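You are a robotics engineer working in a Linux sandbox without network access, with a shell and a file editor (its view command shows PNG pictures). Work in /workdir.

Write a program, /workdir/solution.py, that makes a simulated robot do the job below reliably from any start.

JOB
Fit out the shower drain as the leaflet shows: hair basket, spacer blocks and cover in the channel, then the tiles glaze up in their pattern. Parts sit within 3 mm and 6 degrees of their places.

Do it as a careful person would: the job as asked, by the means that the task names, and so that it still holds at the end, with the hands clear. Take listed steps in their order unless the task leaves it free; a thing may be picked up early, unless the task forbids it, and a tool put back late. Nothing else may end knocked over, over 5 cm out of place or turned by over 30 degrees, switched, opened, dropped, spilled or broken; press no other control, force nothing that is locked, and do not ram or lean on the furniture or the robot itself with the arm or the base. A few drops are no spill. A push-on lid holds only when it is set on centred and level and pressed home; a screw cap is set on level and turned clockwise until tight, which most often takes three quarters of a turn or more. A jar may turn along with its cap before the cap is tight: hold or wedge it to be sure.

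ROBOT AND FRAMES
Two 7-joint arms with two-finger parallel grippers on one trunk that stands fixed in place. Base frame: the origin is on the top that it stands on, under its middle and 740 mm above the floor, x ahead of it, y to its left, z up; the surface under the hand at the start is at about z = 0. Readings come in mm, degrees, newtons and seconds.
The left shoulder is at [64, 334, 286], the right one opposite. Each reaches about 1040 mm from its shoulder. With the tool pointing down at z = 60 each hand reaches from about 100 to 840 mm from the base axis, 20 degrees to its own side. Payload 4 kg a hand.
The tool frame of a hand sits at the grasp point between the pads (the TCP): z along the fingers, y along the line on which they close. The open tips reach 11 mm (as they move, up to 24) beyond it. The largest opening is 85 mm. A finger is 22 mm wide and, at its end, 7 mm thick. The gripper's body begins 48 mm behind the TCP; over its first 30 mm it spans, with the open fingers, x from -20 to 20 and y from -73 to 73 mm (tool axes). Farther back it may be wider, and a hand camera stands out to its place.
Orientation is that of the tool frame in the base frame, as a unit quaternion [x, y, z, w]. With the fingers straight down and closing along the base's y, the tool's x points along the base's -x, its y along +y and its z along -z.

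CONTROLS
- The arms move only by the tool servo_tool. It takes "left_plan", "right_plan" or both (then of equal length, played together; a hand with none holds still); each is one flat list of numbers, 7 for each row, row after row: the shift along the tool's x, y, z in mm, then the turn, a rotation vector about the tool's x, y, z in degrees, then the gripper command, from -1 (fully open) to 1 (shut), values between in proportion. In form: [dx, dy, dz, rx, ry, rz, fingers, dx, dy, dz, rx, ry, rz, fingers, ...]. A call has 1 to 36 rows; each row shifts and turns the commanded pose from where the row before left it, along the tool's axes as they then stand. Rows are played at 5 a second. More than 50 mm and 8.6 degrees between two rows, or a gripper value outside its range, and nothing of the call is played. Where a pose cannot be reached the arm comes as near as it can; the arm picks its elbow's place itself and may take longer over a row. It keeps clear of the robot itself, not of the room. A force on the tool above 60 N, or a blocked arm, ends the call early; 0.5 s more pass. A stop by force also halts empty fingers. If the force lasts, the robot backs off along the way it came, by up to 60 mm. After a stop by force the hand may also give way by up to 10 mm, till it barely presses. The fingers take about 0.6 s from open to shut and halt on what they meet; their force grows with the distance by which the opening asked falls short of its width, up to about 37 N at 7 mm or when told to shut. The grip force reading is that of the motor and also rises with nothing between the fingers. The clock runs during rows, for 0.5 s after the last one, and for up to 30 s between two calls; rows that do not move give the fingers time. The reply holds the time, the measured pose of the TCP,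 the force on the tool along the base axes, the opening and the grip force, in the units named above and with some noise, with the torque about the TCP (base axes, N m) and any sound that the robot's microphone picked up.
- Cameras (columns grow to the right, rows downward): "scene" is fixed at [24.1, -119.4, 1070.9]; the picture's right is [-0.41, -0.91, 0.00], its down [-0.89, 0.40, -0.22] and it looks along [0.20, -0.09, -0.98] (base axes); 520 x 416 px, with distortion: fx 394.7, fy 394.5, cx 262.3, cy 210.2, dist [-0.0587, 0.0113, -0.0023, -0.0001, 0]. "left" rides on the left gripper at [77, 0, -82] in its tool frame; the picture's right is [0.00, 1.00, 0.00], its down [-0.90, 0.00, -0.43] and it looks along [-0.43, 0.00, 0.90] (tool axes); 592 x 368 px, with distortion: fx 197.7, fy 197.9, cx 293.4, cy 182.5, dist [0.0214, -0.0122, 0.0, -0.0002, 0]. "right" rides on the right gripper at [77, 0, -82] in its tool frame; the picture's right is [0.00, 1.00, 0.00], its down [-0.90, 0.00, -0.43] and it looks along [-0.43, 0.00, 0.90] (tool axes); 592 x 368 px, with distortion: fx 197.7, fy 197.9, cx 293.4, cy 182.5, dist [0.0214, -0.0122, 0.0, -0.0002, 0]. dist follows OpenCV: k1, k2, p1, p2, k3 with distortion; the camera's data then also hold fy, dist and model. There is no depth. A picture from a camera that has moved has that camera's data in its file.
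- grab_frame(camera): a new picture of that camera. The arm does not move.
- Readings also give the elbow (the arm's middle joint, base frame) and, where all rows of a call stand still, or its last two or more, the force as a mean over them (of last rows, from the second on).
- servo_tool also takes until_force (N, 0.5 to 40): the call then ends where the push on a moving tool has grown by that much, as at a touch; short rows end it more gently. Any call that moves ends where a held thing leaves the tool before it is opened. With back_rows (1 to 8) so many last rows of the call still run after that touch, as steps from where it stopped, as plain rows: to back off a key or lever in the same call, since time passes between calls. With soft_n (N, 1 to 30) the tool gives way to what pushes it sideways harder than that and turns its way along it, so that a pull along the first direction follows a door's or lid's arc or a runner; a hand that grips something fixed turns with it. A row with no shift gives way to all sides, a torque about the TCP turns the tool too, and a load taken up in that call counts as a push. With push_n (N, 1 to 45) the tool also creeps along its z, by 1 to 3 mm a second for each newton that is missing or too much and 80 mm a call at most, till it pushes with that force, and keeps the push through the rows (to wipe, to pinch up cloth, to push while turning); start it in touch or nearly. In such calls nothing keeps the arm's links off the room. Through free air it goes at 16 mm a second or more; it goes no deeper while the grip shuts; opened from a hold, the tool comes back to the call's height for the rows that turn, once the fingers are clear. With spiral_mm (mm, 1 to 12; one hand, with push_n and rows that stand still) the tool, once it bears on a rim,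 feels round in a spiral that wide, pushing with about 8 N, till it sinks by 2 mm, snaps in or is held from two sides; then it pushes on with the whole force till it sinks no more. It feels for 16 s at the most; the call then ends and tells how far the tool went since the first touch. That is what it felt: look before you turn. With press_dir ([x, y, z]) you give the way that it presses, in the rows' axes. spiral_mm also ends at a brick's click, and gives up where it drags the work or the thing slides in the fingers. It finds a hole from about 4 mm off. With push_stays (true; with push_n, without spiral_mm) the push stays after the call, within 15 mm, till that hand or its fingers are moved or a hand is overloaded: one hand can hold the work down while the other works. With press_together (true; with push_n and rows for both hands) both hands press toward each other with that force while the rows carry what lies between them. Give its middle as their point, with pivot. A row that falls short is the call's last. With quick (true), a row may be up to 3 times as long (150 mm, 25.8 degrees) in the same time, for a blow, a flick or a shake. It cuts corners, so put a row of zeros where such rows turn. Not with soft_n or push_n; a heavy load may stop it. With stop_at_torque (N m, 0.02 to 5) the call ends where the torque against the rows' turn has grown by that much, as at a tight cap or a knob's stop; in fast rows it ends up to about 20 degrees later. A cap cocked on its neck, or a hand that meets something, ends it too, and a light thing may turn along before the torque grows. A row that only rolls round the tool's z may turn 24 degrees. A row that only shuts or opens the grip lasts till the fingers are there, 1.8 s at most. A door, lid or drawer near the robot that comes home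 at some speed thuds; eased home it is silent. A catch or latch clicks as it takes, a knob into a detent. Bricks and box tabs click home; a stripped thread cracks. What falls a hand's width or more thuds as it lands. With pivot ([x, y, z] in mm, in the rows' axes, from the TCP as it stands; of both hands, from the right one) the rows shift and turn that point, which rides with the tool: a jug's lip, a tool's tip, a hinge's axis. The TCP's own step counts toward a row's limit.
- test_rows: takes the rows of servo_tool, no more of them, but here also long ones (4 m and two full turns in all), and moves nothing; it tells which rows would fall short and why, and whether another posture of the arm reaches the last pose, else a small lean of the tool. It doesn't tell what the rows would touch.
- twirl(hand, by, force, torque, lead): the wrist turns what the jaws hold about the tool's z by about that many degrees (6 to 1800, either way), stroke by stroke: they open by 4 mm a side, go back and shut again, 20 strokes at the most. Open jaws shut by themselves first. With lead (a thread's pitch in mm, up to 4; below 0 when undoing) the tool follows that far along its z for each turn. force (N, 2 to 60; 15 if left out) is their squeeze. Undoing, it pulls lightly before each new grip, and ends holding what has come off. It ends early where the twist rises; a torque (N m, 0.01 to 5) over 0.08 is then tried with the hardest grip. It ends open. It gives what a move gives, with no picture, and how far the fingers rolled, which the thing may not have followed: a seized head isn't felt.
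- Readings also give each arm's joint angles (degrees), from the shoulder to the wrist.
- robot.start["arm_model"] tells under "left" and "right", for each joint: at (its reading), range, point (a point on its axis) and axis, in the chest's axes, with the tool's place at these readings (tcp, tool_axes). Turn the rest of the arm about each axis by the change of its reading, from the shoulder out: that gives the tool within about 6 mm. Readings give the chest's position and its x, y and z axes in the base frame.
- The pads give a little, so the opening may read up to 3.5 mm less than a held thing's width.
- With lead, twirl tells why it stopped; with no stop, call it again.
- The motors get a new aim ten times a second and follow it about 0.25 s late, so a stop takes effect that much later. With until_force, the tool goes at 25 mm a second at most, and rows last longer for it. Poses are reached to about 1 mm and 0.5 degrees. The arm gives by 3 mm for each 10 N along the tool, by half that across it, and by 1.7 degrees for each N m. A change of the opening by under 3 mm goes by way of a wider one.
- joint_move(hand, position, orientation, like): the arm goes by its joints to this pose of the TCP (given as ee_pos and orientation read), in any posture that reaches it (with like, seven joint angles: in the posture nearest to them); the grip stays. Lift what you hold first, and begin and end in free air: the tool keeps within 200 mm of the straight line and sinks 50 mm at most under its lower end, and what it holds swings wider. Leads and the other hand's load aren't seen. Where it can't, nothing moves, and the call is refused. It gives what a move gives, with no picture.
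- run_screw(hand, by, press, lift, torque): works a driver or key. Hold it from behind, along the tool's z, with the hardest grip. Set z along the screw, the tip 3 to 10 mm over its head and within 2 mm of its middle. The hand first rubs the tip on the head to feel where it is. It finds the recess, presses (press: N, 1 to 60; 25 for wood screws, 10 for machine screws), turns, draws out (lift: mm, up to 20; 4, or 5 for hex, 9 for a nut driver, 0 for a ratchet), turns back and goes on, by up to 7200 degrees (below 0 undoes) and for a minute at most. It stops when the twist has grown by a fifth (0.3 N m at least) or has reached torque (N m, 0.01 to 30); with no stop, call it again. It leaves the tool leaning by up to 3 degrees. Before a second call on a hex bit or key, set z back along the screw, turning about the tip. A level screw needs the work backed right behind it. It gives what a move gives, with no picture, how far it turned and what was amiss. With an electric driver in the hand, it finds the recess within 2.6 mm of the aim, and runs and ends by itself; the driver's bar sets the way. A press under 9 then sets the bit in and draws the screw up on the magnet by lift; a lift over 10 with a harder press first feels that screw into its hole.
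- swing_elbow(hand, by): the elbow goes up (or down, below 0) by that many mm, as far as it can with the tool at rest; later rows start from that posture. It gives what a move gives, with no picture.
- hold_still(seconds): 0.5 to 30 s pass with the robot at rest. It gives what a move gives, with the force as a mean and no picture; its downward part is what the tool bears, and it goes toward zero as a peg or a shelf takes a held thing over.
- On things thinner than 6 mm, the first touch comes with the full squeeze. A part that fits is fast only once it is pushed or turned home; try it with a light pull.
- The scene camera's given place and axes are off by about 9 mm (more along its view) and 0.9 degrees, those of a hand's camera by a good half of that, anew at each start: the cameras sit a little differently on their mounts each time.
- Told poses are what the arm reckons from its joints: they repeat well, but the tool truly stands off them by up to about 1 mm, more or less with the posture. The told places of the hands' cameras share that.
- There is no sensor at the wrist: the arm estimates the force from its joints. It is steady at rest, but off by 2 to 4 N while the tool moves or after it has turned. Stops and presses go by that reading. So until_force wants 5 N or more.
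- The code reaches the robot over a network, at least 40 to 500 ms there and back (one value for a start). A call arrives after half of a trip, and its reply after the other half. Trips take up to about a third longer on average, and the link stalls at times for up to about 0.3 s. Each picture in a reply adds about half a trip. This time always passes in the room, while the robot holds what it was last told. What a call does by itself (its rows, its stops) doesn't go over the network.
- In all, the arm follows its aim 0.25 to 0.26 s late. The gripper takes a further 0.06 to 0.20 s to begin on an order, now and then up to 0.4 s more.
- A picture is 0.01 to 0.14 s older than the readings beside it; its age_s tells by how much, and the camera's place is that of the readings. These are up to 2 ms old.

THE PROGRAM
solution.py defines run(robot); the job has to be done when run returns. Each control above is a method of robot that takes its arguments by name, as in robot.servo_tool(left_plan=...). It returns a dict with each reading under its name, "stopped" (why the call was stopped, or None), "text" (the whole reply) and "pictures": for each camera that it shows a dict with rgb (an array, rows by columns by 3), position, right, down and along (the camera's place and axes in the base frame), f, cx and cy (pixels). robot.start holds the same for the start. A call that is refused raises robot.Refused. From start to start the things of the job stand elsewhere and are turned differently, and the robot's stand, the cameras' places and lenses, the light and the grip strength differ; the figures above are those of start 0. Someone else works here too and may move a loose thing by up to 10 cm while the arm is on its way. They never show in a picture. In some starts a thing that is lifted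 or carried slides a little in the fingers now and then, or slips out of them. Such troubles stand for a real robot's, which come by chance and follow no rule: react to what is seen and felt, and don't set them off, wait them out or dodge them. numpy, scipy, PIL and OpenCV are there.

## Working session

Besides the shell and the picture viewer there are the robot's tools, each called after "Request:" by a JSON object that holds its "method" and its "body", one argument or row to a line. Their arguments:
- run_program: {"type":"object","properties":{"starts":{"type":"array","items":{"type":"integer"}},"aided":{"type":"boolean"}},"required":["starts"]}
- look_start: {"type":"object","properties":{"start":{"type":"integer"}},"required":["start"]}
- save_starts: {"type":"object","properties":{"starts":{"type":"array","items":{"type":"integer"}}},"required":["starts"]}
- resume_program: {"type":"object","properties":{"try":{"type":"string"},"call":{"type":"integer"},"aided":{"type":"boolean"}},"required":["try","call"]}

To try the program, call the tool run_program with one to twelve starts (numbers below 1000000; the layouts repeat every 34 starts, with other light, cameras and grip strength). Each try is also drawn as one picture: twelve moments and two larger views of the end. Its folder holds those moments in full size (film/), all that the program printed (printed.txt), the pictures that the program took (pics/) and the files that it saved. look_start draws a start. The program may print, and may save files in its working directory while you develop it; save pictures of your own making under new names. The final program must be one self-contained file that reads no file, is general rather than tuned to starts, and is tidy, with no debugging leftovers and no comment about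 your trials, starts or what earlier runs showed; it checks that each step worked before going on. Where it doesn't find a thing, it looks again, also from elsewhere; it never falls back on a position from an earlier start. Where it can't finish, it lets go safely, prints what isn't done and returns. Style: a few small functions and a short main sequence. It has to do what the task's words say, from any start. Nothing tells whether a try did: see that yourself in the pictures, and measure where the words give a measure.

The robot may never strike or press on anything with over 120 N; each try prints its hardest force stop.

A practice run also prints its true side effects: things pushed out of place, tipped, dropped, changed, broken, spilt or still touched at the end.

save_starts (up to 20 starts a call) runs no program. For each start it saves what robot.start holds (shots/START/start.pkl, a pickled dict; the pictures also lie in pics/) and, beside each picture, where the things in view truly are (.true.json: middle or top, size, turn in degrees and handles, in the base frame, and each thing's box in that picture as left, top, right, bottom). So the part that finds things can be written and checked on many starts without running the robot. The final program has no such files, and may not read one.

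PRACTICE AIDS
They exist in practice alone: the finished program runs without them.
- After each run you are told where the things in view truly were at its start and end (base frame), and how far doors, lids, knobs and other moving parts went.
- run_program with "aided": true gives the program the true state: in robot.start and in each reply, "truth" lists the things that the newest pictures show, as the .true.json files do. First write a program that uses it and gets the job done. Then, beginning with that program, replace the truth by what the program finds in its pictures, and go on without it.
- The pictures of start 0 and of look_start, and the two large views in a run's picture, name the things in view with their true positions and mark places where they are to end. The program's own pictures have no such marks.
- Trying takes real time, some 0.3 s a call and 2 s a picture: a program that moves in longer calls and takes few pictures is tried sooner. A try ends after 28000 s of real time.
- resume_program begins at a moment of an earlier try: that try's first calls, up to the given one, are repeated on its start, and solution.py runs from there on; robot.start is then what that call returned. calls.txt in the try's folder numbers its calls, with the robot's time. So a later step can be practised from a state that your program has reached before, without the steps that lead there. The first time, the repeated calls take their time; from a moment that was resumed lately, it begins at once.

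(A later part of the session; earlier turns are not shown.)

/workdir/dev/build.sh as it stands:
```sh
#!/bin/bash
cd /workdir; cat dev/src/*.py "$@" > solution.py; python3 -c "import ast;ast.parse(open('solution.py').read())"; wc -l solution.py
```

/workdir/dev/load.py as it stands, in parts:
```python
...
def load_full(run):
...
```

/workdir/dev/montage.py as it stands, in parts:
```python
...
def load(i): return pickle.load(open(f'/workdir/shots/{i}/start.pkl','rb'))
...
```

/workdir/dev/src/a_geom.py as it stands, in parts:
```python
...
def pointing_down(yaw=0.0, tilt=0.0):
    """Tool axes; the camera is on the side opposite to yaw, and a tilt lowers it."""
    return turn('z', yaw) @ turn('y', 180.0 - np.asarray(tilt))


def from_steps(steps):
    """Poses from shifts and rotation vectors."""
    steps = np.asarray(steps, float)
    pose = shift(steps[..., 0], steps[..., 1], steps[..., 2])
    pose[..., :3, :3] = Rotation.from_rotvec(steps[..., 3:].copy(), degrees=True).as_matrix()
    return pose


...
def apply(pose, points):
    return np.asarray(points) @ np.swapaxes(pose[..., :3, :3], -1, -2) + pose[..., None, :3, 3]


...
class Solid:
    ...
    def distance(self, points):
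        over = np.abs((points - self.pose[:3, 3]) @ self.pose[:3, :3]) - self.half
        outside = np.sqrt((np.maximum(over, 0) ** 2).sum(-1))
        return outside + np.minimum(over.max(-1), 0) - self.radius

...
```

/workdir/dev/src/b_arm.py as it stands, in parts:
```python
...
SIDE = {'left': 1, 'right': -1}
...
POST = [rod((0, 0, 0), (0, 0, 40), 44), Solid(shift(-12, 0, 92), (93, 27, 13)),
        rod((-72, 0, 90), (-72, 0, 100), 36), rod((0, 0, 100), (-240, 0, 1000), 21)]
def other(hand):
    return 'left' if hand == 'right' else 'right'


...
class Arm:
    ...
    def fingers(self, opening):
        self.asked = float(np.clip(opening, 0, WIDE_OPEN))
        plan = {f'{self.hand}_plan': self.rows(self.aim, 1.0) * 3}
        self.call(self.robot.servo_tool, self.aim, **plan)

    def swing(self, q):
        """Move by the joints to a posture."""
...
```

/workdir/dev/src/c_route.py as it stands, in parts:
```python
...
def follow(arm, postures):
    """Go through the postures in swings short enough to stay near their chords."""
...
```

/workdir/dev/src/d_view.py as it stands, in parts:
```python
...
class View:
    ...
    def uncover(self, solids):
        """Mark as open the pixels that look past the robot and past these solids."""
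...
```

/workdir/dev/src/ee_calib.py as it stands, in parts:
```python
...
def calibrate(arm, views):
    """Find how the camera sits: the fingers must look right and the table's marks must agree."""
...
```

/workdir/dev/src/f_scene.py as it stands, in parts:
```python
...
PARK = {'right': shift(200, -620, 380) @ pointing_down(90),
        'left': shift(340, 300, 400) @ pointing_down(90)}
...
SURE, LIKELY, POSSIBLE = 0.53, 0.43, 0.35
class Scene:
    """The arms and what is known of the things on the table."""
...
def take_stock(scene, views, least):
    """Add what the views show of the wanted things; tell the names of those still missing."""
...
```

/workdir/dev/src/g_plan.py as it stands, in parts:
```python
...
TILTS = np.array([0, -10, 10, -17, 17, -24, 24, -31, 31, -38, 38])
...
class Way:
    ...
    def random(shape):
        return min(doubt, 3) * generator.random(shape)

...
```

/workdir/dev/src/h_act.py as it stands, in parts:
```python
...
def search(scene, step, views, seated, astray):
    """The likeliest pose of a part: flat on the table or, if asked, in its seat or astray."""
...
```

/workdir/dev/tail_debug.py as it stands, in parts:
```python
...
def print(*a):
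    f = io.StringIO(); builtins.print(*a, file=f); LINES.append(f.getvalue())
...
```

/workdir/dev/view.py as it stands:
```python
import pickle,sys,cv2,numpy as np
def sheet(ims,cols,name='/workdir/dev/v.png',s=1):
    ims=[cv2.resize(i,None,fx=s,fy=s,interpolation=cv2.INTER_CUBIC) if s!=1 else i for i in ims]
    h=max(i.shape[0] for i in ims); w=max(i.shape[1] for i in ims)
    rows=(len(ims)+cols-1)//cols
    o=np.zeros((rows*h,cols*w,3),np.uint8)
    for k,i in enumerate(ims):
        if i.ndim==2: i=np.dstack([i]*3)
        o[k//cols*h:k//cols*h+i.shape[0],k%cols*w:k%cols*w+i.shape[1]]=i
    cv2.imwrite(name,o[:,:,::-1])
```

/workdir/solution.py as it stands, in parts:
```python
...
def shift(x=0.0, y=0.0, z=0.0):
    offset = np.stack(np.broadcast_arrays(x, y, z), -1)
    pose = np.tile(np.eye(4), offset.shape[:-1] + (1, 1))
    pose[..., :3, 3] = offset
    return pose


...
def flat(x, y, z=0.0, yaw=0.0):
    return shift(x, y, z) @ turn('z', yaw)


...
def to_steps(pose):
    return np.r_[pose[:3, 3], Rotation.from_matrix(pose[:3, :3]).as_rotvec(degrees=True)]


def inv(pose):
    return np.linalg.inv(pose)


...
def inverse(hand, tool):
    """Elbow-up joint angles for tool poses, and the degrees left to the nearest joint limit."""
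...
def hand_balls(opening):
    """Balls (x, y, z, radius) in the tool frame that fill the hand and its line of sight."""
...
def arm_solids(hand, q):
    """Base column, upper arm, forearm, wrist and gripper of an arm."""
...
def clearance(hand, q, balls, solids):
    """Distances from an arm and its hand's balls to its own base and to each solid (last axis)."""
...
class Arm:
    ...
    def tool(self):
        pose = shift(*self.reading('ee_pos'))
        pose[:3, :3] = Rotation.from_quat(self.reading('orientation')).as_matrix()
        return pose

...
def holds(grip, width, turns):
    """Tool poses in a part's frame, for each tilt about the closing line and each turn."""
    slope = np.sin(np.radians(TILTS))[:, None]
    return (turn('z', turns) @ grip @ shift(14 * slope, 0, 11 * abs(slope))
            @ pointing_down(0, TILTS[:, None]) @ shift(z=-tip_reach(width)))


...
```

```bash
cd /workdir; cat runs/012_start102/pics/007_right.json; echo; cat runs/012_start102/pics/000_right.json; echo; ls -la --time-style=full-iso runs/ | tail -14; ls -ld --time-style=full-iso runs/012*/pics; nproc; free -m; sed -n 1,40p runs/012_start50/calls.txt | tr '\n' ';'; grep surveyed runs/012*/dbg.txt
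```

```text
{"position": [283.5, -100.2, 410.6], "right": [-0.0014, 1.0, -0.0009], "down": [0.9042, 0.0017, 0.4271], "along": [0.4271, -0.0002, -0.9042], "f": 197.7, "cx": 293.4, "cy": 182.5, "fy": 197.9, "dist": [0.0214, -0.0122, 0.0, -0.0002, 0], "model": "radial", "age_s": 0.046}
{"position": [325.6, -481.8, 407.7], "right": [-0.0, 1.0, 0.0], "down": [0.9031, 0.0, 0.4294], "along": [0.4294, 0.0001, -0.9031], "f": 197.7, "cx": 293.4, "cy": 182.5, "fy": 197.9, "dist": [0.0214, -0.0122, 0.0, -0.0002, 0], "model": "radial", "age_s": 0.03}
drwxr-xr-x  4 agent agent 4096 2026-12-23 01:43:01.568172486 +0000 011_start32
drwxr-xr-x  4 agent agent 4096 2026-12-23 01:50:32.516188968 +0000 011_start8
drwxr-xr-x  4 agent agent 4096 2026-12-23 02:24:52.804264270 +0000 012_start102
drwxr-xr-x  4 agent agent 4096 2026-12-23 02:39:24.608296133 +0000 012_start139
drwxr-xr-x  4 agent agent 4096 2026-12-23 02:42:55.840303854 +0000 012_start175
drwxr-xr-x  4 agent agent 4096 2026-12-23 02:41:17.332300253 +0000 012_start213
drwxr-xr-x  4 agent agent 4096 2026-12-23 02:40:52.676299352 +0000 012_start249
drwxr-xr-x  4 agent agent 4096 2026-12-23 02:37:39.364292287 +0000 012_start286
drwxr-xr-x  4 agent agent 4096 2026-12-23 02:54:30.604329247 +0000 012_start316
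drwxr-xr-x  4 agent agent 4096 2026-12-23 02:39:25.468296165 +0000 012_start368
drwxr-xr-x  4 agent agent 4096 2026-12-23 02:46:35.852311895 +0000 012_start403
drwxr-xr-x  4 agent agent 4096 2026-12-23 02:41:58.116301744 +0000 012_start433
drwxr-xr-x  4 agent agent 4096 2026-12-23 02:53:31.976327104 +0000 012_start50
drwxr-xr-x  4 agent agent 4096 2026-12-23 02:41:04.584299787 +0000 012_start86
drwxr-xr-x 2 agent agent  4096 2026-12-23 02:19:48.463876636 +0000 runs/012_start102/pics
drwxr-xr-x 2 agent agent 12288 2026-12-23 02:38:46.198949912 +0000 runs/012_start139/pics
drwxr-xr-x 2 agent agent 12288 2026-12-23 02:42:11.375144392 +0000 runs/012_start175/pics
drwxr-xr-x 2 agent agent  4096 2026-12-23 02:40:34.697104935 +0000 runs/012_start213/pics
drwxr-xr-x 2 agent agent 12288 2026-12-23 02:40:09.943403070 +0000 runs/012_start249/pics
drwxr-xr-x 2 agent agent  4096 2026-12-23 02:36:54.438581013 +0000 runs/012_start286/pics
drwxr-xr-x 2 agent agent 12288 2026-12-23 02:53:11.845064095 +0000 runs/012_start316/pics
drwxr-xr-x 2 agent agent 12288 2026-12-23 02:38:47.204125032 +0000 runs/012_start368/pics
drwxr-xr-x 2 agent agent 12288 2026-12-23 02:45:36.320413666 +0000 runs/012_start403/pics
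drwxr-xr-x 2 agent agent  4096 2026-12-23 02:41:13.965406154 +0000 runs/012_start433/pics
drwxr-xr-x 2 agent agent 12288 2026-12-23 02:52:10.377768939 +0000 runs/012_start50/pics
drwxr-xr-x 2 agent agent  4096 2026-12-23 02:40:21.316973052 +0000 runs/012_start86/pics
2
               total        used        free      shared  buff/cache   available
Mem:            3984         296        3773          13          77        3688
Swap:              0           0           0
1 1.0 s servo_tool;2 4.4 s joint_move;3 19.2 s joint_move;4 19.3 s grab_frame;5 22.6 s joint_move;6 22.7 s grab_frame;7 25.4 s joint_move;8 25.5 s grab_frame;9 28.2 s joint_move;10 28.3 s grab_frame;11 31.9 s joint_move;12 35.4 s joint_move;13 35.5 s grab_frame;14 39.7 s joint_move;15 39.8 s grab_frame;16 42.5 s joint_move;17 45.3 s joint_move;18 45.4 s grab_frame;19 47.6 s joint_move;20 51.6 s joint_move;21 51.7 s grab_frame;22 57.5 s joint_move;23 57.6 s grab_frame;24 62.6 s joint_move;25 62.7 s grab_frame;26 67.9 s joint_move;27 68.0 s grab_frame;28 109.0 s joint_move;29 113.4 s joint_move;30 117.7 s joint_move;31 117.8 s grab_frame;32 121.0 s joint_move;33 121.1 s grab_frame;34 123.6 s joint_move;35 123.7 s grab_frame;36 126.5 s joint_move;37 126.6 s grab_frame;38 130.2 s joint_move;39 133.7 s joint_move;40 133.8 s grab_frame;runs/012_start139/dbg.txt:  68.1 surveyed 11
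runs/012_start175/dbg.txt:  62.3 surveyed 11
runs/012_start213/dbg.txt:  68.2 surveyed 11
runs/012_start249/dbg.txt:  69.2 surveyed 11
runs/012_start286/dbg.txt:  57.5 surveyed 11
runs/012_start316/dbg.txt:  68.5 surveyed 11
runs/012_start368/dbg.txt:  68.6 surveyed 11
runs/012_start403/dbg.txt:  69.3 surveyed 11
runs/012_start433/dbg.txt:  72.7 surveyed 11
runs/012_start50/dbg.txt: 161.1 surveyed 21
runs/012_start86/dbg.txt:  69.3 surveyed 11
```

```bash
cd /workdir/dev; cat > t34.py <<'E'
exec(open('/workdir/dev/load.py').read())
import resource,cProfile,pstats
run=sys.argv[1]
arms,V=load_full(run); V=V[:11]
def rss(): return resource.getrusage(resource.RUSAGE_SELF).ru_maxrss//1024
print('rss',rss()); t=time.time(); c=time.process_time()
pr=cProfile.Profile(); pr.enable()
for h in SIDE: calibrate(arms[h],[v for v in V if v.arm.hand==h])
print('calib %.1f cpu %.1f'%(time.time()-t,time.process_time()-c),rss())
sc=Scene.__new__(Scene); sc.things=[]
for v in V: v.uncover([])
print(take_stock(sc,V,SURE),'%.0fs cpu %.1f'%(time.time()-t,time.process_time()-c),rss())
pr.disable(); pstats.Stats(pr).sort_stats('cumtime').print_stats(22)
E
python3 t34.py 012_start249 | cut -c1-150
```

```text
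rss 565
calib 2.6 cpu 3.4 565
[] 53s cpu 54.4 1016
         7408829 function calls (7408759 primitive calls) in 53.005 seconds

   Ordered by: cumulative time
   List reduced from 358 to 22 due to restriction <22>

   ncalls  tottime  percall  cumtime  percall filename:lineno(function)
        1    0.000    0.000   50.381   50.381 <string>:809(take_stock)
        6    0.024    0.004   50.345    8.391 <string>:788(candidates)
      143    1.021    0.007   36.181    0.253 <string>:553(fit)
   265414   14.986    0.000   14.986    0.000 {method 'reduce' of 'numpy.ufunc' objects}
    44324    3.877    0.000   14.444    0.000 <string>:546(step_across)
   113465    0.058    0.000   12.816    0.000 {method 'sum' of 'numpy.ndarray' objects}
    90655    5.971    0.000   11.019    0.000 <string>:348(pixels)
        6    0.028    0.005    8.576    1.429 <string>:621(scan)
   177206    7.688    0.000    7.942    0.000 <string>:62(apply)
      309    0.060    0.000    5.942    0.019 {built-in method builtins.sum}
      927    0.006    0.000    5.882    0.006 <string>:637(<genexpr>)
      618    5.876    0.010    5.876    0.010 {filter2D}
     1734    0.290    0.000    5.537    0.003 <string>:586(support)
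     1694    0.015    0.000    5.480    0.003 <string>:601(belief)
    20537    0.888    0.000    4.903    0.000 <string>:530(visible)
       59    0.002    0.000    4.312    0.073 {built-in method builtins.max}
     1584    0.002    0.000    4.309    0.003 <string>:795(<lambda>)
   109382    0.476    0.000    3.975    0.000 <string>:352(sample)
   109382    3.414    0.000    3.414    0.000 {remap}
        2    0.007    0.003    2.596    1.298 <string>:692(calibrate)
       11    0.005    0.000    1.970    0.179 <string>:681(table_features)
```

```bash
cd /workdir/runs; awk '$2>545 && $2<606' 012_start213/calls.txt | tr '\n' ';'; echo; awk '$1>545 && $1<606' 012_start213/dbg.txt | cut -c1-200; echo; awk '$2>488 && $2<512' 012_start316/calls.txt | tr '\n' ';'; echo;  awk '$1>488 && $1<512' 012_start316/dbg.txt | cut -c1-220; awk '$2>540 && $2<556' 012_start433/calls.txt | tr '\n' ';'; echo;  awk '$1>540 && $1<556' 012_start433/dbg.txt | cut -c1-220
```

```text
233 545.1 s servo_tool;234 545.9 s servo_tool;235 547.3 s servo_tool;236 548.9 s servo_tool;237 549.0 s grab_frame;238 549.9 s servo_tool;239 551.7 s servo_tool;240 555.2 s joint_move;241 557.7 s joint_move;242 558.6 s servo_tool;243 561.0 s joint_move;244 562.6 s servo_tool;245 563.9 s servo_tool;246 572.7 s joint_move;247 572.7 s grab_frame;248 574.0 s servo_tool;249 589.2 s joint_move;250 590.4 s joint_move;251 590.5 s grab_frame;252 592.5 s servo_tool;253 599.6 s joint_move;254 602.2 s joint_move;255 603.0 s servo_tool;256 605.4 s joint_move;
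 545.1     r NO  [ 295.3 -407.    91.1] miss [0.23 0.24 2.2 ] op 44.7 F [-1.   0.5 -0.3] stopped in row 7 (right hand): the force on the tool changed by as much as was asked; the  G
 545.1 TRY 1 r green tile up 0.5 local [-0.25  0.16  0.24] gauge [0.3  0.64] cam [-1.  0.] cell 25
 545.9     r ok  [ 295.3 -407.    91.1] miss [0. 0. 0.] op 44.7 F [-1.   0.5 -0.4]  
 547.3     r ok  [ 295.3 -407.    91. ] miss [ 0.   0.  -0.1] op 53.1 F [-0.2  0.6 -1. ]  
 548.9     r ok  [ 295.  -406.6  116. ] miss [-0.3  0.4  0. ] op 53.1 F [-0.2  0.  -1.2]  
 548.9  v53 r green tile True (294.7 -406.6 64.0 | 91.2) d [0.61 0.6  0.74] [0.89 0.57 0.93 0.75  nan] TRUE [295.0, -407.0, 70.0] -89.0 tilt 0
 549.9     r ok  [ 294.8 -406.6  125.9] miss [-0.2   0.   -0.55] op 53.1 F [-1.4  0.5  0.3]  
 549.9 SEAT green tile True [0.36 0.77 0.  ] yaw 1.0 tip 0.0
 549.9 PLAN white tile (158.3 -398.2 0.0 | -46.2) -> (295.0 -309.0 64.0 | 90.2) left tilt -10 lean 10 cost 2.4 45 True doubt 0
 551.7     l ok  [340.3 300.  400. ] miss [0.3 0.  0. ] op 55.2 F [0.4 1.  1.2]  
 557.7 TROUBLE the left hand did not get through
 558.6     l ok  [450.5 -57.1 332.9] miss [-0.1  0.1  0.1] op 55.2 F [ 0.4 -0.8  1.3]  
 562.6     r ok  [ 200.1 -619.9  380.1] miss [0.1 0.1 0.1] op 85.3 F [0.6 1.8 0.8]  
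 563.9     r ok  [ 200.1 -619.9  380.1] miss [0.1 0.1 0.1] op 85.3 F [1.1 2.1 1. ]  
 574.0     r ok  [ 158.3 -428.6  250.1] miss [ 0.03 -0.35  0.1 ] op 85.3 F [ 0.1  0.5 -0.3]  
 590.4 FOUND white tile (158.2 -398.1 0.0 | -46.4) [0. 0. 1.]
 590.4 PLAN white tile (158.2 -398.1 0.0 | -46.4) -> (295.0 -309.0 64.0 | 90.2) left tilt -10 lean 10 cost 3.2 45 True doubt 1
 592.5     l ok  [339.7 300.5 399.8] miss [-0.3  0.5 -0.2] op 55.2 F [-0.3 -0.6  1.3]  
 602.2 TROUBLE the left hand did not get through
 603.0     l ok  [451.2 -56.7 333. ] miss [0.3 0.5 0.3] op 55.2 F [2.2 1.  0.8]  

217 488.4 s joint_move;218 488.5 s grab_frame;219 492.5 s servo_tool;220 492.6 s grab_frame;221 494.0 s servo_tool;222 495.4 s servo_tool;223 497.1 s servo_tool;224 499.1 s servo_tool;225 501.6 s servo_tool;226 502.6 s joint_move;227 508.5 s servo_tool;228 509.3 s servo_tool;229 510.7 s servo_tool;
 488.4  v47 l green tile True (98.2 -159.3 0.0 | 125.4) d [ 0.58 -0.32  0.19] [0.86 0.82 0.88 0.5   nan] TRUE [98.0, -160.0, 6.0] 125.0 tilt 0
 492.5     l ok  [  97.5 -158.7   48.6] miss [-0.47 -0.13 -0.69] op 54.8 F [ 2.  -0.3 -1.8]  G
 492.5  v48 l green tile True (98.1 -159.1 0.0 | 125.0) d [ 0.17 -0.09 -0.42] [0.82 0.57 0.96 0.5   nan] TRUE [98.0, -160.0, 6.0] 125.0 tilt 0
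 494.0     l ok  [  97.9 -159.1   36. ] miss [-0.7  -0.11 -0.68] op 54.8 F [0.3 0.3 1.5]  G
 495.4     l ok  [  97.9 -159.    26.4] miss [-0.93  0.01 -1.27] op 54.8 F [-0.9 -1.9  0.2]  G
 497.1     l ok  [  97.9 -159.1   26.7] miss [-0.93 -0.09 -0.97] op 44.8 F [ 0.1 -1.4  0.3]  
 499.1     l ok  [  96.6 -159.2  125.4] miss [-1.3 -0.1 -1.3] op 44.8 F [ 0.1 -0.1 -1. ]  
 499.1 TROUBLE the green tile did not come over its place
 501.6     l ok  [  95.6 -159.4  159.4] miss [-1.  -0.2 -1. ] op 44.8 F [ 0.7  1.2 -2.3]  
 508.5     l ok  [  97.9 -159.7   26.7] miss [ 0.1 -0.9  2. ] op 44.8 F [-0.2  2.2  1.6]  G
 509.3     l ok  [  97.8 -160.7   27.5] miss [-0.1 -1.   0.8] op 44.8 F [ 1.5  1.5 -1.8]  
 510.7     l ok  [  97.8 -160.7   27.4] miss [-0.1 -1.   0.7] op 53.2 F [ 0.5  2.  -0.7]  
223 541.2 s servo_tool;224 542.9 s servo_tool;225 545.0 s servo_tool;226 545.3 s grab_frame;227 546.4 s servo_tool;228 548.4 s servo_tool;229 550.0 s joint_move;230 551.1 s servo_tool;231 554.6 s joint_move;
 541.2     l NO  [ 160.9 -376.3   35.8] miss [-0.08  0.03  3.57] op 0.0 F [0.  0.3 4.5]  G
 542.9     l NO  [ 175.2 -387.2   35.9] miss [-3.02 -0.9   0.1 ] op 0.0 F [-2.8  2.5  6.5]  
 545.0     l NO  [ 184.2 -375.1  123. ] miss [ 2.41  0.68 -6.75] op 0.0 F [ 0.2 -0.4 -0.8]  
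 545.0  v49 l green tile True (176.7 -379.7 0.0 | 4.3) d [-2.13  0.74 -0.25] [0.72 0.79 0.82 0.68  nan] TRUE [176.0, -380.0, 6.0] 5.0 tilt 0
 546.4     l ok  [ 184.1 -375.   130.4] miss [-0.58 -0.72  0.64] op 0.0 F [-0.7 -0.5 -0.7]  
 546.4 PLAN green tile (176.7 -379.7 0.0 | 4.3) -> (295.1 -408.4 64.0 | 90.0) left tilt -17 lean 17 cost 3.6 45 True doubt 0
 548.4     l ok  [ 184.3 -374.6  129.8] miss [-0.38 -0.32  0.04] op 55.2 F [-0.3 -1.3 -0.2]  
 550.0 TROUBLE the left hand did not get through
 551.1     l ok  [ 184.2 -374.8  131.2] miss [-0.1 -0.2  0.3] op 55.2 F [-2.4 -0.2 -0.9]  
```

```bash
cd /workdir/dev; cat > tail_x1.py <<'E'


np.set_printoptions(precision=1, suppress=True, linewidth=200)
def run(robot):
    sh = dict(robot.start)
    class A(Arm):
        def __init__(s, robot, hand, shared): s.robot, s.hand, s.shared = robot, hand, shared; s.aim, s.asked = s.tool, 55
    L, R = A(robot, 'left', sh), A(robot, 'right', sh)
    print(L.joints, R.joints, L.tool[:3, 3])
    hold = holds(shift(z=5.3), 45, [0])[1, 0]
    for yaw in (43.8, 133.8, -46.2, -136.2):
        goal = flat(158.3, -398.2, 100, yaw) @ hold
        q, room = inverse('left', goal)
        c = clearance('left', q, hand_balls(55), arm_solids('right', R.joints))
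        print('GOAL', yaw, q, room, c)
        rows = [float(v) for v in (*to_steps(inv(L.aim) @ goal), 0)]
        try:
            r = robot.test_rows(left_plan=rows); print({k: v for k, v in r.items() if k in ('text', 'stopped')}, list(r))
        except robot.Refused as e: print('refused', e)
        if c.min() > 1 and room > 1:
            try:
                r = robot.joint_move(hand='left', position=goal[:3, 3].tolist(), orientation=Rotation.from_matrix(goal[:3, :3]).as_quat().tolist(), like=q.tolist()); print('moved', r['text'][:200]); break
            except robot.Refused as e: print('refused', e)
E
cp ../solution.py /tmp/sol_keep.py; ./build.sh dev/tail_x1.py
```

```text
1355 solution.py
```

Request:
{"method": "resume_program", "body": {
  "try": "012_start213",
  "call": 241
}}

```text
start 213: the program ran to its end; ended at 558 s after 5 calls; force stops 0; side effects: none; picture: runs/013_start213/film.png
truly, at the start (base frame, mm): hair basket middle [387.0, -212.0, 23.0], turned 101.0 degrees; spacer block middle [156.0, -254.0, 7.0], turned -74.0 degrees; spacer block middle [228.0, -186.0, 7.0], turned 169.0 degrees; drain cover middle [391.0, -402.0, 4.0], turned -88.0 degrees; blue mosaic tile middle [366.0, -139.0, 6.0], turned 118.0 degrees; white mosaic tile middle [158.0, -399.0, 6.0], turned 44.0 degrees; green mosaic tile middle [268.0, -39.0, 6.0], turned -118.0 degrees; green mosaic tile middle [382.0, -50.0, 6.0], turned 80.0 degrees; white mosaic tile middle [148.0, -101.0, 6.0], turned -62.0 degrees; blue mosaic tile middle [107.0, 30.0, 6.0], turned 165.0 degrees; drain leaflet middle [570.0, -209.0, 133.0], turned -94.0 degrees; furred jet nozzle middle [340.0, 112.0, 18.0], turned -90.0 degrees; chrome trim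 ring middle [425.0, 147.0, 17.0], turned -90.0 degrees; white jet nozzle middle [260.0, 112.0, 18.0], turned -90.0 degrees; jet leaflet middle [594.0, 237.0, 133.0], turned -90.0 degrees; tall trim bell middle [370.0, -905.0, 18.0], turned -90.0 degrees
truly, at the end (base frame, mm): hair basket middle [296.0, -383.0, 35.0], turned 70.0 degrees; spacer block middle [294.0, -494.0, 53.0], turned 90.0 degrees; spacer block middle [295.0, -272.0, 53.0], turned -90.0 degrees; drain cover middle [296.0, -383.0, 64.0], turned -90.0 degrees; blue mosaic tile middle [366.0, -139.0, 6.0], turned 118.0 degrees; white mosaic tile middle [158.0, -399.0, 6.0], turned 44.0 degrees; green mosaic tile middle [296.0, -358.0, 70.0], turned -179.0 degrees; green mosaic tile middle [295.0, -407.0, 70.0], turned -89.0 degrees; white mosaic tile middle [148.0, -101.0, 6.0], turned -62.0 degrees; blue mosaic tile middle [107.0, 30.0, 6.0], turned 165.0 degrees; drain leaflet middle [570.0, -209.0, 133.0], turned -94.0 degrees; chrome trim ring middle [425.0, 147.0, 17.0], turned -90.0 degrees; furred jet nozzle middle [340.0, 112.0, 18.0], turned -90.0 degrees; white jet nozzle middle [260.0, 112.0, 18.0], turned -90.0 degrees; jet leaflet middle [594.0, 237.0, 133.0], turned -90.0 degrees; retainer nut middle [410.0, 237.0, 11.0], turned -90.0 degrees
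[41.3 32.  -1.9 58.6 -3.3 87.  70.8] [-55.    0.8   9.6  92.3  -0.1  86.9 -25.3] [450.5 -57.4 331.7]
GOAL 43.8 [78.6 67.8  0.  24.3 -8.5 82.6 58.3] 9.29457289995074 [609.6  11.3  11.3 189.9 109.8 144.8]
{'stopped': None, 'text': "left hand would fall short: row 1 (row 1: the arm would meet the robot's body; short by 3.0 mm and 0.0 degrees; no clear posture reaches the last pose from here; it does with the tool turned by [-10.0, 11.0, 0.0] degrees about the base axes)"} ['stopped', 'text', 'left hand would fall short', 'pictures']
refused it found no way there; nothing moved
GOAL 133.8 [ 84.9  64.1   0.   32.4   6.4  75.7 -39.9] 17.373220510501753 [607.5  -3.2 -37.8 173.2 113.6 148.6]
{'stopped': None, 'text': 'left hand would fall short: row 1 (row 1: the arm would meet the other arm; short by 46.0 mm and 6.0 degrees; no clear posture reaches the last pose from here; it does with the tool turned by [-10.0, 11.0, -3.0] degrees about the base axes)'} ['stopped', 'text', 'left hand would fall short', 'pictures']
GOAL -46.2 [ 79.9  79.3   0.    0.   -5.8 109.  144.8] -15.0 [544.9 -19.8 -12.1 192.6 119.  155. ]
{'stopped': None, 'text': 'left hand would fall short: row 1 (row 1: joint 4 at its end (1 is at the shoulder); short by 100.0 mm and 23.0 degrees; no clear posture reaches the last pose from here)'} ['stopped', 'text', 'left hand would fall short', 'pictures']
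GOAL -136.2 [  85.6   79.1    0.     0.     8.1  107.1 -127.4] -15.0 [568.9 -16.  -46.9 178.6 125.1 161.3]
{'stopped': None, 'text': 'left hand would fall short: row 1 (row 1: joint 4 at its end (1 is at the shoulder); short by 66.0 mm and 21.0 degrees; no clear posture reaches the last pose from here)'} ['stopped', 'text', 'left hand would fall short', 'pictures']
```

```bash
cd /workdir/dev; cat > tail_x2.py <<'E'


import pickle
def run(robot):
    sh = dict(robot.start)
    class A(Arm):
        def __init__(s, robot, hand, shared): s.robot, s.hand, s.shared = robot, hand, shared; s.aim, s.asked = s.tool, 55
    arms = {h: A(robot, h, sh) for h in SIDE}; rng = np.random.default_rng(1); out = []
    for hand, centres, n in (('left', [(60, -330), (60, -330), (0, 0), (60, 330)], 330), ('right', [(0, 0), (60, -330)], 170)):
        arm, idle = arms[hand], arms[other(hand)]
        if hand == 'right':
            print(idle.swing(inverse('left', PARK['left'])[0]))
            arm.fingers(55)
            print(follow(arm, [inverse('right', shift(400, -300, 300) @ pointing_down(0))[0]]))
        solids = POST + arm_solids(idle.hand, idle.joints); balls = hand_balls(55); done = 0
        for _ in range(60000):
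            c = np.array(centres[done % len(centres)]); a = rng.uniform(-100, 100) + (0 if c[1] == 0 else -np.sign(c[1]) * 30)
            d = np.array([np.cos(np.radians(a)), np.sin(np.radians(a))]); z = rng.uniform(20, 140)
            R = pointing_down(rng.uniform(0, 360), rng.choice(TILTS)); r = rng.uniform(40, 110)
            way = shift(*(c + np.outer(np.linspace(r + 170, r, 35), d)).T, z) @ R
            q, room = inverse(hand, way); gap = clearance(hand, q, balls, solids).min(-1)
            k = np.argmax(gap < -8)
            if gap[0] < 45 or k < 5 or room[:k].min() < 3: continue
            first = to_steps(inv(arm.aim) @ way[0]); lead = arm.aim @ from_steps(np.linspace(0, 1, 15)[:, None] * first)
            ql, rl = inverse(hand, lead)
            if rl.min() < 3 or np.abs(np.diff(ql, axis=0)).max() > 40 or clearance(hand, ql, balls, solids).min() < 40: continue
            f = 1 - 2 * 55 / 85
            rows = [float(v) for v in (*first, f, *to_steps(inv(way[0]) @ way[k]), f)]
            try: text = robot.test_rows(**{hand + '_plan': rows})['text']
            except robot.Refused as e: text = 'refused ' + str(e)
            out.append((hand, c, way[0], way[k], idle.joints, text)); done += 1
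            if done >= n: break
    pickle.dump(out, open('probe.pkl', 'wb')); print(len(out))
E
./build.sh dev/tail_x2.py
```

```text
1365 solution.py
```

Request:
{"method": "resume_program", "body": {
  "try": "012_start213",
  "call": 241
}}

```text
start 213: the program ran to its end; ended at 643 s after 333 calls; force stops 0; side effects: none; picture: runs/014_start213/film.png
truly, at the start (base frame, mm): hair basket middle [387.0, -212.0, 23.0], turned 101.0 degrees; spacer block middle [156.0, -254.0, 7.0], turned -74.0 degrees; spacer block middle [228.0, -186.0, 7.0], turned 169.0 degrees; drain cover middle [391.0, -402.0, 4.0], turned -88.0 degrees; blue mosaic tile middle [366.0, -139.0, 6.0], turned 118.0 degrees; white mosaic tile middle [158.0, -399.0, 6.0], turned 44.0 degrees; green mosaic tile middle [268.0, -39.0, 6.0], turned -118.0 degrees; green mosaic tile middle [382.0, -50.0, 6.0], turned 80.0 degrees; white mosaic tile middle [148.0, -101.0, 6.0], turned -62.0 degrees; blue mosaic tile middle [107.0, 30.0, 6.0], turned 165.0 degrees; drain leaflet middle [570.0, -209.0, 133.0], turned -94.0 degrees; furred jet nozzle middle [340.0, 112.0, 18.0], turned -90.0 degrees; chrome trim ring middle [425.0, 147.0, 17.0], turned -90.0 degrees; white jet nozzle middle [260.0, 112.0, 18.0], turned -90.0 degrees; jet leaflet middle [594.0, 237.0, 133.0], turned -90.0 degrees; tall trim bell middle [370.0, -905.0, 18.0], turned -90.0 degrees
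truly, at the end (base frame, mm): spacer block middle [294.0, -494.0, 53.0], turned 90.0 degrees; spacer block middle [295.0, -272.0, 53.0], turned -90.0 degrees; drain cover middle [296.0, -383.0, 64.0], turned -90.0 degrees; blue mosaic tile middle [366.0, -139.0, 6.0], turned 118.0 degrees; white mosaic tile middle [158.0, -399.0, 6.0], turned 44.0 degrees; green mosaic tile middle [296.0, -358.0, 70.0], turned -179.0 degrees; green mosaic tile middle [295.0, -407.0, 70.0], turned -89.0 degrees; white mosaic tile middle [148.0, -101.0, 6.0], turned -62.0 degrees; blue mosaic tile middle [107.0, 30.0, 6.0], turned 165.0 degrees; drain leaflet middle [570.0, -209.0, 133.0], turned -94.0 degrees; retainer nut middle [410.0, 237.0, 11.0], turned -90.0 degrees; seat ring middle [410.0, 307.0, 5.0], turned -90.0 degrees; red scrap tray middle [290.0, 389.0, 13.0], turned -90.0 degrees; jet leaflet middle [594.0, 237.0, 133.0], turned -90.0 degrees; chrome trim ring middle [425.0, 147.0, 17.0], turned -90.0 degrees; furred jet nozzle middle [340.0, 112.0, 18.0], turned -90.0 degrees
True
True
330
```

```bash
cd /workdir/dev; cat > t35.py <<'E'
exec(open('/workdir/dev/load.py').read())
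import re,collections
D=pickle.load(open(sys.argv[1],'rb')); print(collections.Counter(re.sub(r'[-\d.]+','#',d[-1])[:95] for d in D).most_common(12))
res=collections.defaultdict(list)
for hand,c,a,b,qi,text in D:
    m=re.search(r'short: row 2 \(row 2: ([^;]*); short by ([\d.]+) mm and ([\d.]+)',text)
    if m and 'meet' in m[1] and float(m[3])<2: why,s=m[1],float(m[2])
    elif 'short' not in text: why,s='ok',0
    else: continue
    u=a[:3,3]-b[:3,3]; p=shift(*u/np.linalg.norm(u)*s)@b; q,_=inverse(hand,p); B=hand_balls(55); S=POST+arm_solids(other(hand),qi)
    g=clearance(hand,q,B,S); k=g.argmin()
    sol=([arm_solids(hand,np.zeros(7))[0]]+S)[k]; dd=sol.distance(apply(p,B[:,:3]))-B[:,3]; j=dd.argmin()
    res[(hand,tuple(c),why)].append((round(g[k]),k,tuple(B[j,:3].round().astype(int).tolist()) if dd[j]-10*(k==0)<g[k]+.1 else 'link',round(apply(p,B[j:j+1,:3])[0,2])))
for k,v in res.items():
    print(k,len(v),np.percentile([x[0] for x in v],[0,10,50,90,100]))
    by=collections.defaultdict(list)
    for g,s,ball,z in v: by[(int(s),ball if ball=='link' else (ball[0],abs(ball[1]),ball[2]))].append((g,z))
    for kk,vv in sorted(by.items(),key=str): print('    ',kk,sorted(vv)[::-1][:1],sorted(g for g,z in vv))
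E
python3 t35.py ../runs/014_start213/probe.pkl
```

```text
[("left hand would fall short: row # (row #: the arm would meet the robot's body; short by # mm an", 191), ('every row is in reach', 77), ('left hand would fall short: row # (row #: the arm would meet the other arm; short by # mm and #', 62)]
('left', (np.int64(60), np.int64(-330)), 'the arm would meet the other arm') 62 [-7.   1.1  6.  13.  17. ]
     (5, (-40, 0, -100)) [(11, 213)] [7, 8, 11]
     (5, (-7, 61, -79)) [(12, 215)] [12, 12]
     (5, (-8, 31, 17)) [(10, 111)] [10]
     (5, (0, 0, -200)) [(13, 271)] [13]
     (5, (45, 20, -205)) [(13, 218)] [2, 2, 2, 3, 4, 7, 8, 12, 13]
     (5, (7, 61, -79)) [(13, 142)] [13]
     (5, (82, 7, -100)) [(14, 194)] [2, 3, 3, 4, 5, 5, 5, 6, 7, 7, 8, 8, 8, 9, 13, 14]
     (6, 'link') [(13, 273)] [-7, -7, -6, -5, 1, 1, 3, 3, 4, 4, 5, 6, 7, 10, 13]
     (6, (0, 0, -200)) [(9, 262)] [9]
     (6, (45, 20, -205)) [(17, 349)] [1, 2, 2, 3, 5, 6, 6, 8, 9, 11, 14, 16, 17]
('left', (np.int64(0), np.int64(0)), 'ok') 63 [-13.  -11.8  -9.   -8.   -8. ]
     (2, (-13, 35, -24)) [(-8, 104)] [-12, -11, -8]
     (2, (-4, 38, -11)) [(-10, 103)] [-10, -10]
     (2, (-40, 0, -100)) [(-9, 114)] [-9]
     (2, (-5, 34, 1)) [(-8, 94)] [-11, -11, -10, -8]
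     (2, (-7, 53, -31)) [(-9, 99)] [-13, -10, -9, -9]
     (2, (-7, 55, -43)) [(-11, 88)] [-12, -11]
     (2, (-7, 57, -55)) [(-10, 101)] [-10]
     (2, (-7, 59, -67)) [(-8, 82)] [-9, -8]
     (2, (-7, 61, -79)) [(-12, 99)] [-12]
     (2, (-8, 31, 17)) [(-9, 98)] [-9, -9, -9]
     (2, (0, 18, -68)) [(-8, 100)] [-8, -8]
     (2, (0, 31, 17)) [(-8, 99)] [-8]
     (2, (13, 35, -24)) [(-9, 98)] [-11, -9, -9, -9]
     (2, (4, 38, -11)) [(-8, 101)] [-9, -9, -8]
     (2, (42, 0, -36)) [(-9, 97)] [-12, -9, -9, -9]
     (2, (5, 34, 1)) [(-9, 94)] [-12, -9]
     (2, (60, 0, -60)) [(-10, 91)] [-11, -10]
     (2, (7, 55, -43)) [(-9, 92)] [-11, -9]
     (2, (7, 57, -55)) [(-8, 85)] [-9, -9, -8]
     (2, (7, 59, -67)) [(-9, 92)] [-10, -9]
     (2, (7, 61, -79)) [(-9, 103)] [-9, -9, -9]
     (2, (8, 31, 17)) [(-9, 93)] [-9]
     (2, (82, 7, -100)) [(-10, 108)] [-10]
     (4, 'link') [(-9, 310)] [-9, -9]
     (4, (45, 20, -205)) [(-9, 300)] [-10, -10, -9]
     (4, (82, 7, -100)) [(-9, 185)] [-12, -11, -9, -9, -9]
('left', (np.int64(60), np.int64(330)), "the arm would meet the robot's body") 79 [-6.  -2.2  4.   7.   7. ]
     (0, (-4, 38, -11)) [(6, 141)] [3, 6]
     (0, (-8, 31, 17)) [(7, 126)] [-6, -5, -5, -5, -3, -3, -3, -3, -2, -1, -1, -1, -1, -1, 0, 0, 0, 0, 1, 1, 1, 1, 1, 2, 2, 2, 2, 2, 2, 2, 3, 3, 3, 3, 3, 3, 4, 4, 4, 4, 4, 4, 4, 4, 4, 5, 5, 5, 5, 5, 5, 5, 5, 5, 5, 6, 6, 6, 6, 6, 6, 6, 6, 6, 6, 6, 7, 7, 7, 7, 7, 7, 7, 7, 7, 7, 7]
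('left', (np.int64(0), np.int64(0)), "the arm would meet the robot's body") 18 [-9.  -7.3 -2.  11.  22. ]
     (1, (-8, 31, 17)) [(4, 19)] [4]
     (2, (-13, 35, -24)) [(1, 92)] [-9, -4, 1]
     (2, (-5, 34, 1)) [(-8, 83)] [-8]
     (2, (0, 18, -68)) [(2, 95)] [2]
     (2, (0, 38, -85)) [(-5, 106)] [-5]
     (2, (4, 38, -11)) [(-7, 107)] [-7]
     (2, (7, 57, -55)) [(-1, 100)] [-1]
     (4, 'link') [(22, 283)] [6, 8, 18, 22]
     (4, (-40, 0, -100)) [(-4, 231)] [-5, -4]
     (4, (-7, 61, -79)) [(-2, 152)] [-2]
     (4, (7, 53, -31)) [(-2, 161)] [-2]
     (4, (82, 7, -100)) [(-7, 217)] [-7]
('left', (np.int64(60), np.int64(-330)), "the arm would meet the robot's body") 93 [-4.  3. 11. 12. 17.]
     (5, (-13, 35, -24)) [(11, 138)] [11]
     (5, (-4, 38, -11)) [(13, 85)] [13]
     (5, (-40, 0, -100)) [(13, 182)] [8, 9, 11, 11, 13, 13]
     (5, (-7, 53, -31)) [(12, 116)] [10, 10, 10, 10, 10, 10, 10, 11, 12]
     (5, (-7, 55, -43)) [(10, 117)] [10]
     (5, (-7, 61, -79)) [(17, 178)] [10, 11, 11, 11, 11, 11, 11, 11, 11, 12, 12, 12, 14, 17]
     (5, (-8, 31, 17)) [(12, 95)] [7, 10, 11, 12, 12, 12, 12]
     (5, (45, 20, -205)) [(5, 256)] [1, 1, 4, 5]
     (5, (7, 53, -31)) [(11, 61)] [11]
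     (5, (7, 55, -43)) [(9, 169)] [9]
     (5, (7, 59, -67)) [(11, 159)] [11]
     (5, (7, 61, -79)) [(16, 99)] [9, 9, 9, 10, 10, 10, 10, 10, 11, 11, 11, 11, 11, 11, 11, 11, 11, 12, 12, 12, 12, 12, 13, 13, 16]
     (5, (8, 31, 17)) [(11, 31)] [11]
     (5, (82, 7, -100)) [(11, 159)] [-4, 0, 0, 1, 1, 2, 3, 3, 3, 3, 4, 4, 4, 8, 9, 11]
     (6, 'link') [(8, 315)] [5, 8]
     (6, (0, 0, -250)) [(9, 286)] [9]
     (6, (45, 20, -205)) [(12, 301)] [-2, 12]
('left', (np.int64(60), np.int64(-330)), 'ok') 11 [-13. -12.  -9.  -8.  -8.]
     (6, 'link') [(-8, 369)] [-13, -12, -11, -11, -10, -9, -9, -9, -9, -8, -8]
('left', (np.int64(60), np.int64(330)), 'ok') 3 [-11.  -10.8 -10.   -8.4  -8. ]
     (0, (-8, 31, 17)) [(-8, 21)] [-11, -10, -8]
```

```bash
cd /workdir/runs
for s in 50 86 139 175 213 249 286 316 368 403 433; do echo "== $s"; grep -E ' TRY ' 012_start$s/dbg.txt | awk '{printf "%s:%s%s%s:%s ", int($1), $4, substr($5,1,1), substr($6,1,1),$3} END{print ""}' | tr ' ' '\n' | awk -F: 'NF==3{ if ($3==1 && p!="") printf "%s ", p; p=$0} END{print p}'; done
```

```text
== 50
247:rhb:1 336:ros:11 517:ros:11 700:ros:11 857:ros:5 1002:los:1 1144:rcu:1 1313:rgt:2 1377:rgt:8 1680:rwt:1 1716:lwt:1 1754:rbt:1 1791:lbt:1
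== 86
177:rhb:1 302:los:1 403:los:1 475:ros:1 555:los:2 603:rcu:1 712:lgt:1 749:rgt:1 789:lwt:2 842:lwt:1 876:lbt:1 916:rbt:1
== 139
162:lhb:1 244:los:5 292:los:1 324:lcu:1 374:lcu:1 423:lcu:1 473:lcu:1 526:lgt:1 607:lgt:1 680:rwt:1 725:lwt:1 765:rbt:1 804:lbt:1
== 175
168:rhb:1 245:los:1 283:los:1 317:lcu:1 439:lgt:11 655:lgt:1 708:rgt:1 743:rwt:1 839:lwt:11 958:lwt:1 1025:rbt:1 1065:lbt:1
== 213
169:rhb:1 216:los:1 259:ros:1 339:los:1 399:rcu:1 505:lgt:1 545:rgt:1 838:lwt:5 887:rwt:1 930:lbt:2 968:rbt:1
== 249
171:rhb:1 209:ros:1 283:los:1 349:lcu:1 412:lcu:1 475:lcu:1 539:lcu:1 605:lgt:1 677:rgt:1 712:lwt:1 805:lwt:1 844:lbt:1 890:rbt:1
== 286
152:lhb:1 207:los:5 243:los:1 292:lcu:1 338:lcu:1 389:lgt:1 417:lgt:1 489:rwt:1 548:lwt:1 614:lbt:8 644:lbt:1
== 316
158:lhb:1 208:ros:1 307:ros:5 346:los:1 385:lcu:1 444:lcu:2 995:lgt:1 1025:lgt:1 1056:lwt:1
== 368
172:rhb:1 212:ros:1 271:ros:5 304:ros:1 335:rcu:1 392:rcu:1 454:rgt:1 484:rgt:1 514:rwt:1 564:lwt:1 604:rwt:1 656:lbt:1 701:rbt:2 757:rcu:1
== 403
170:lhb:1 554:los:1 646:ros:5 684:los:1 721:rcu:1 829:lgt:1 868:rgt:1 909:lwt:2 948:rwt:1 978:lbt:1 1079:lbt:11 1201:lbt:1 1280:rbt:4
== 433
181:lhb:1 218:los:1 317:ros:5 359:los:1 400:rcu:1 515:lgt:1
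```

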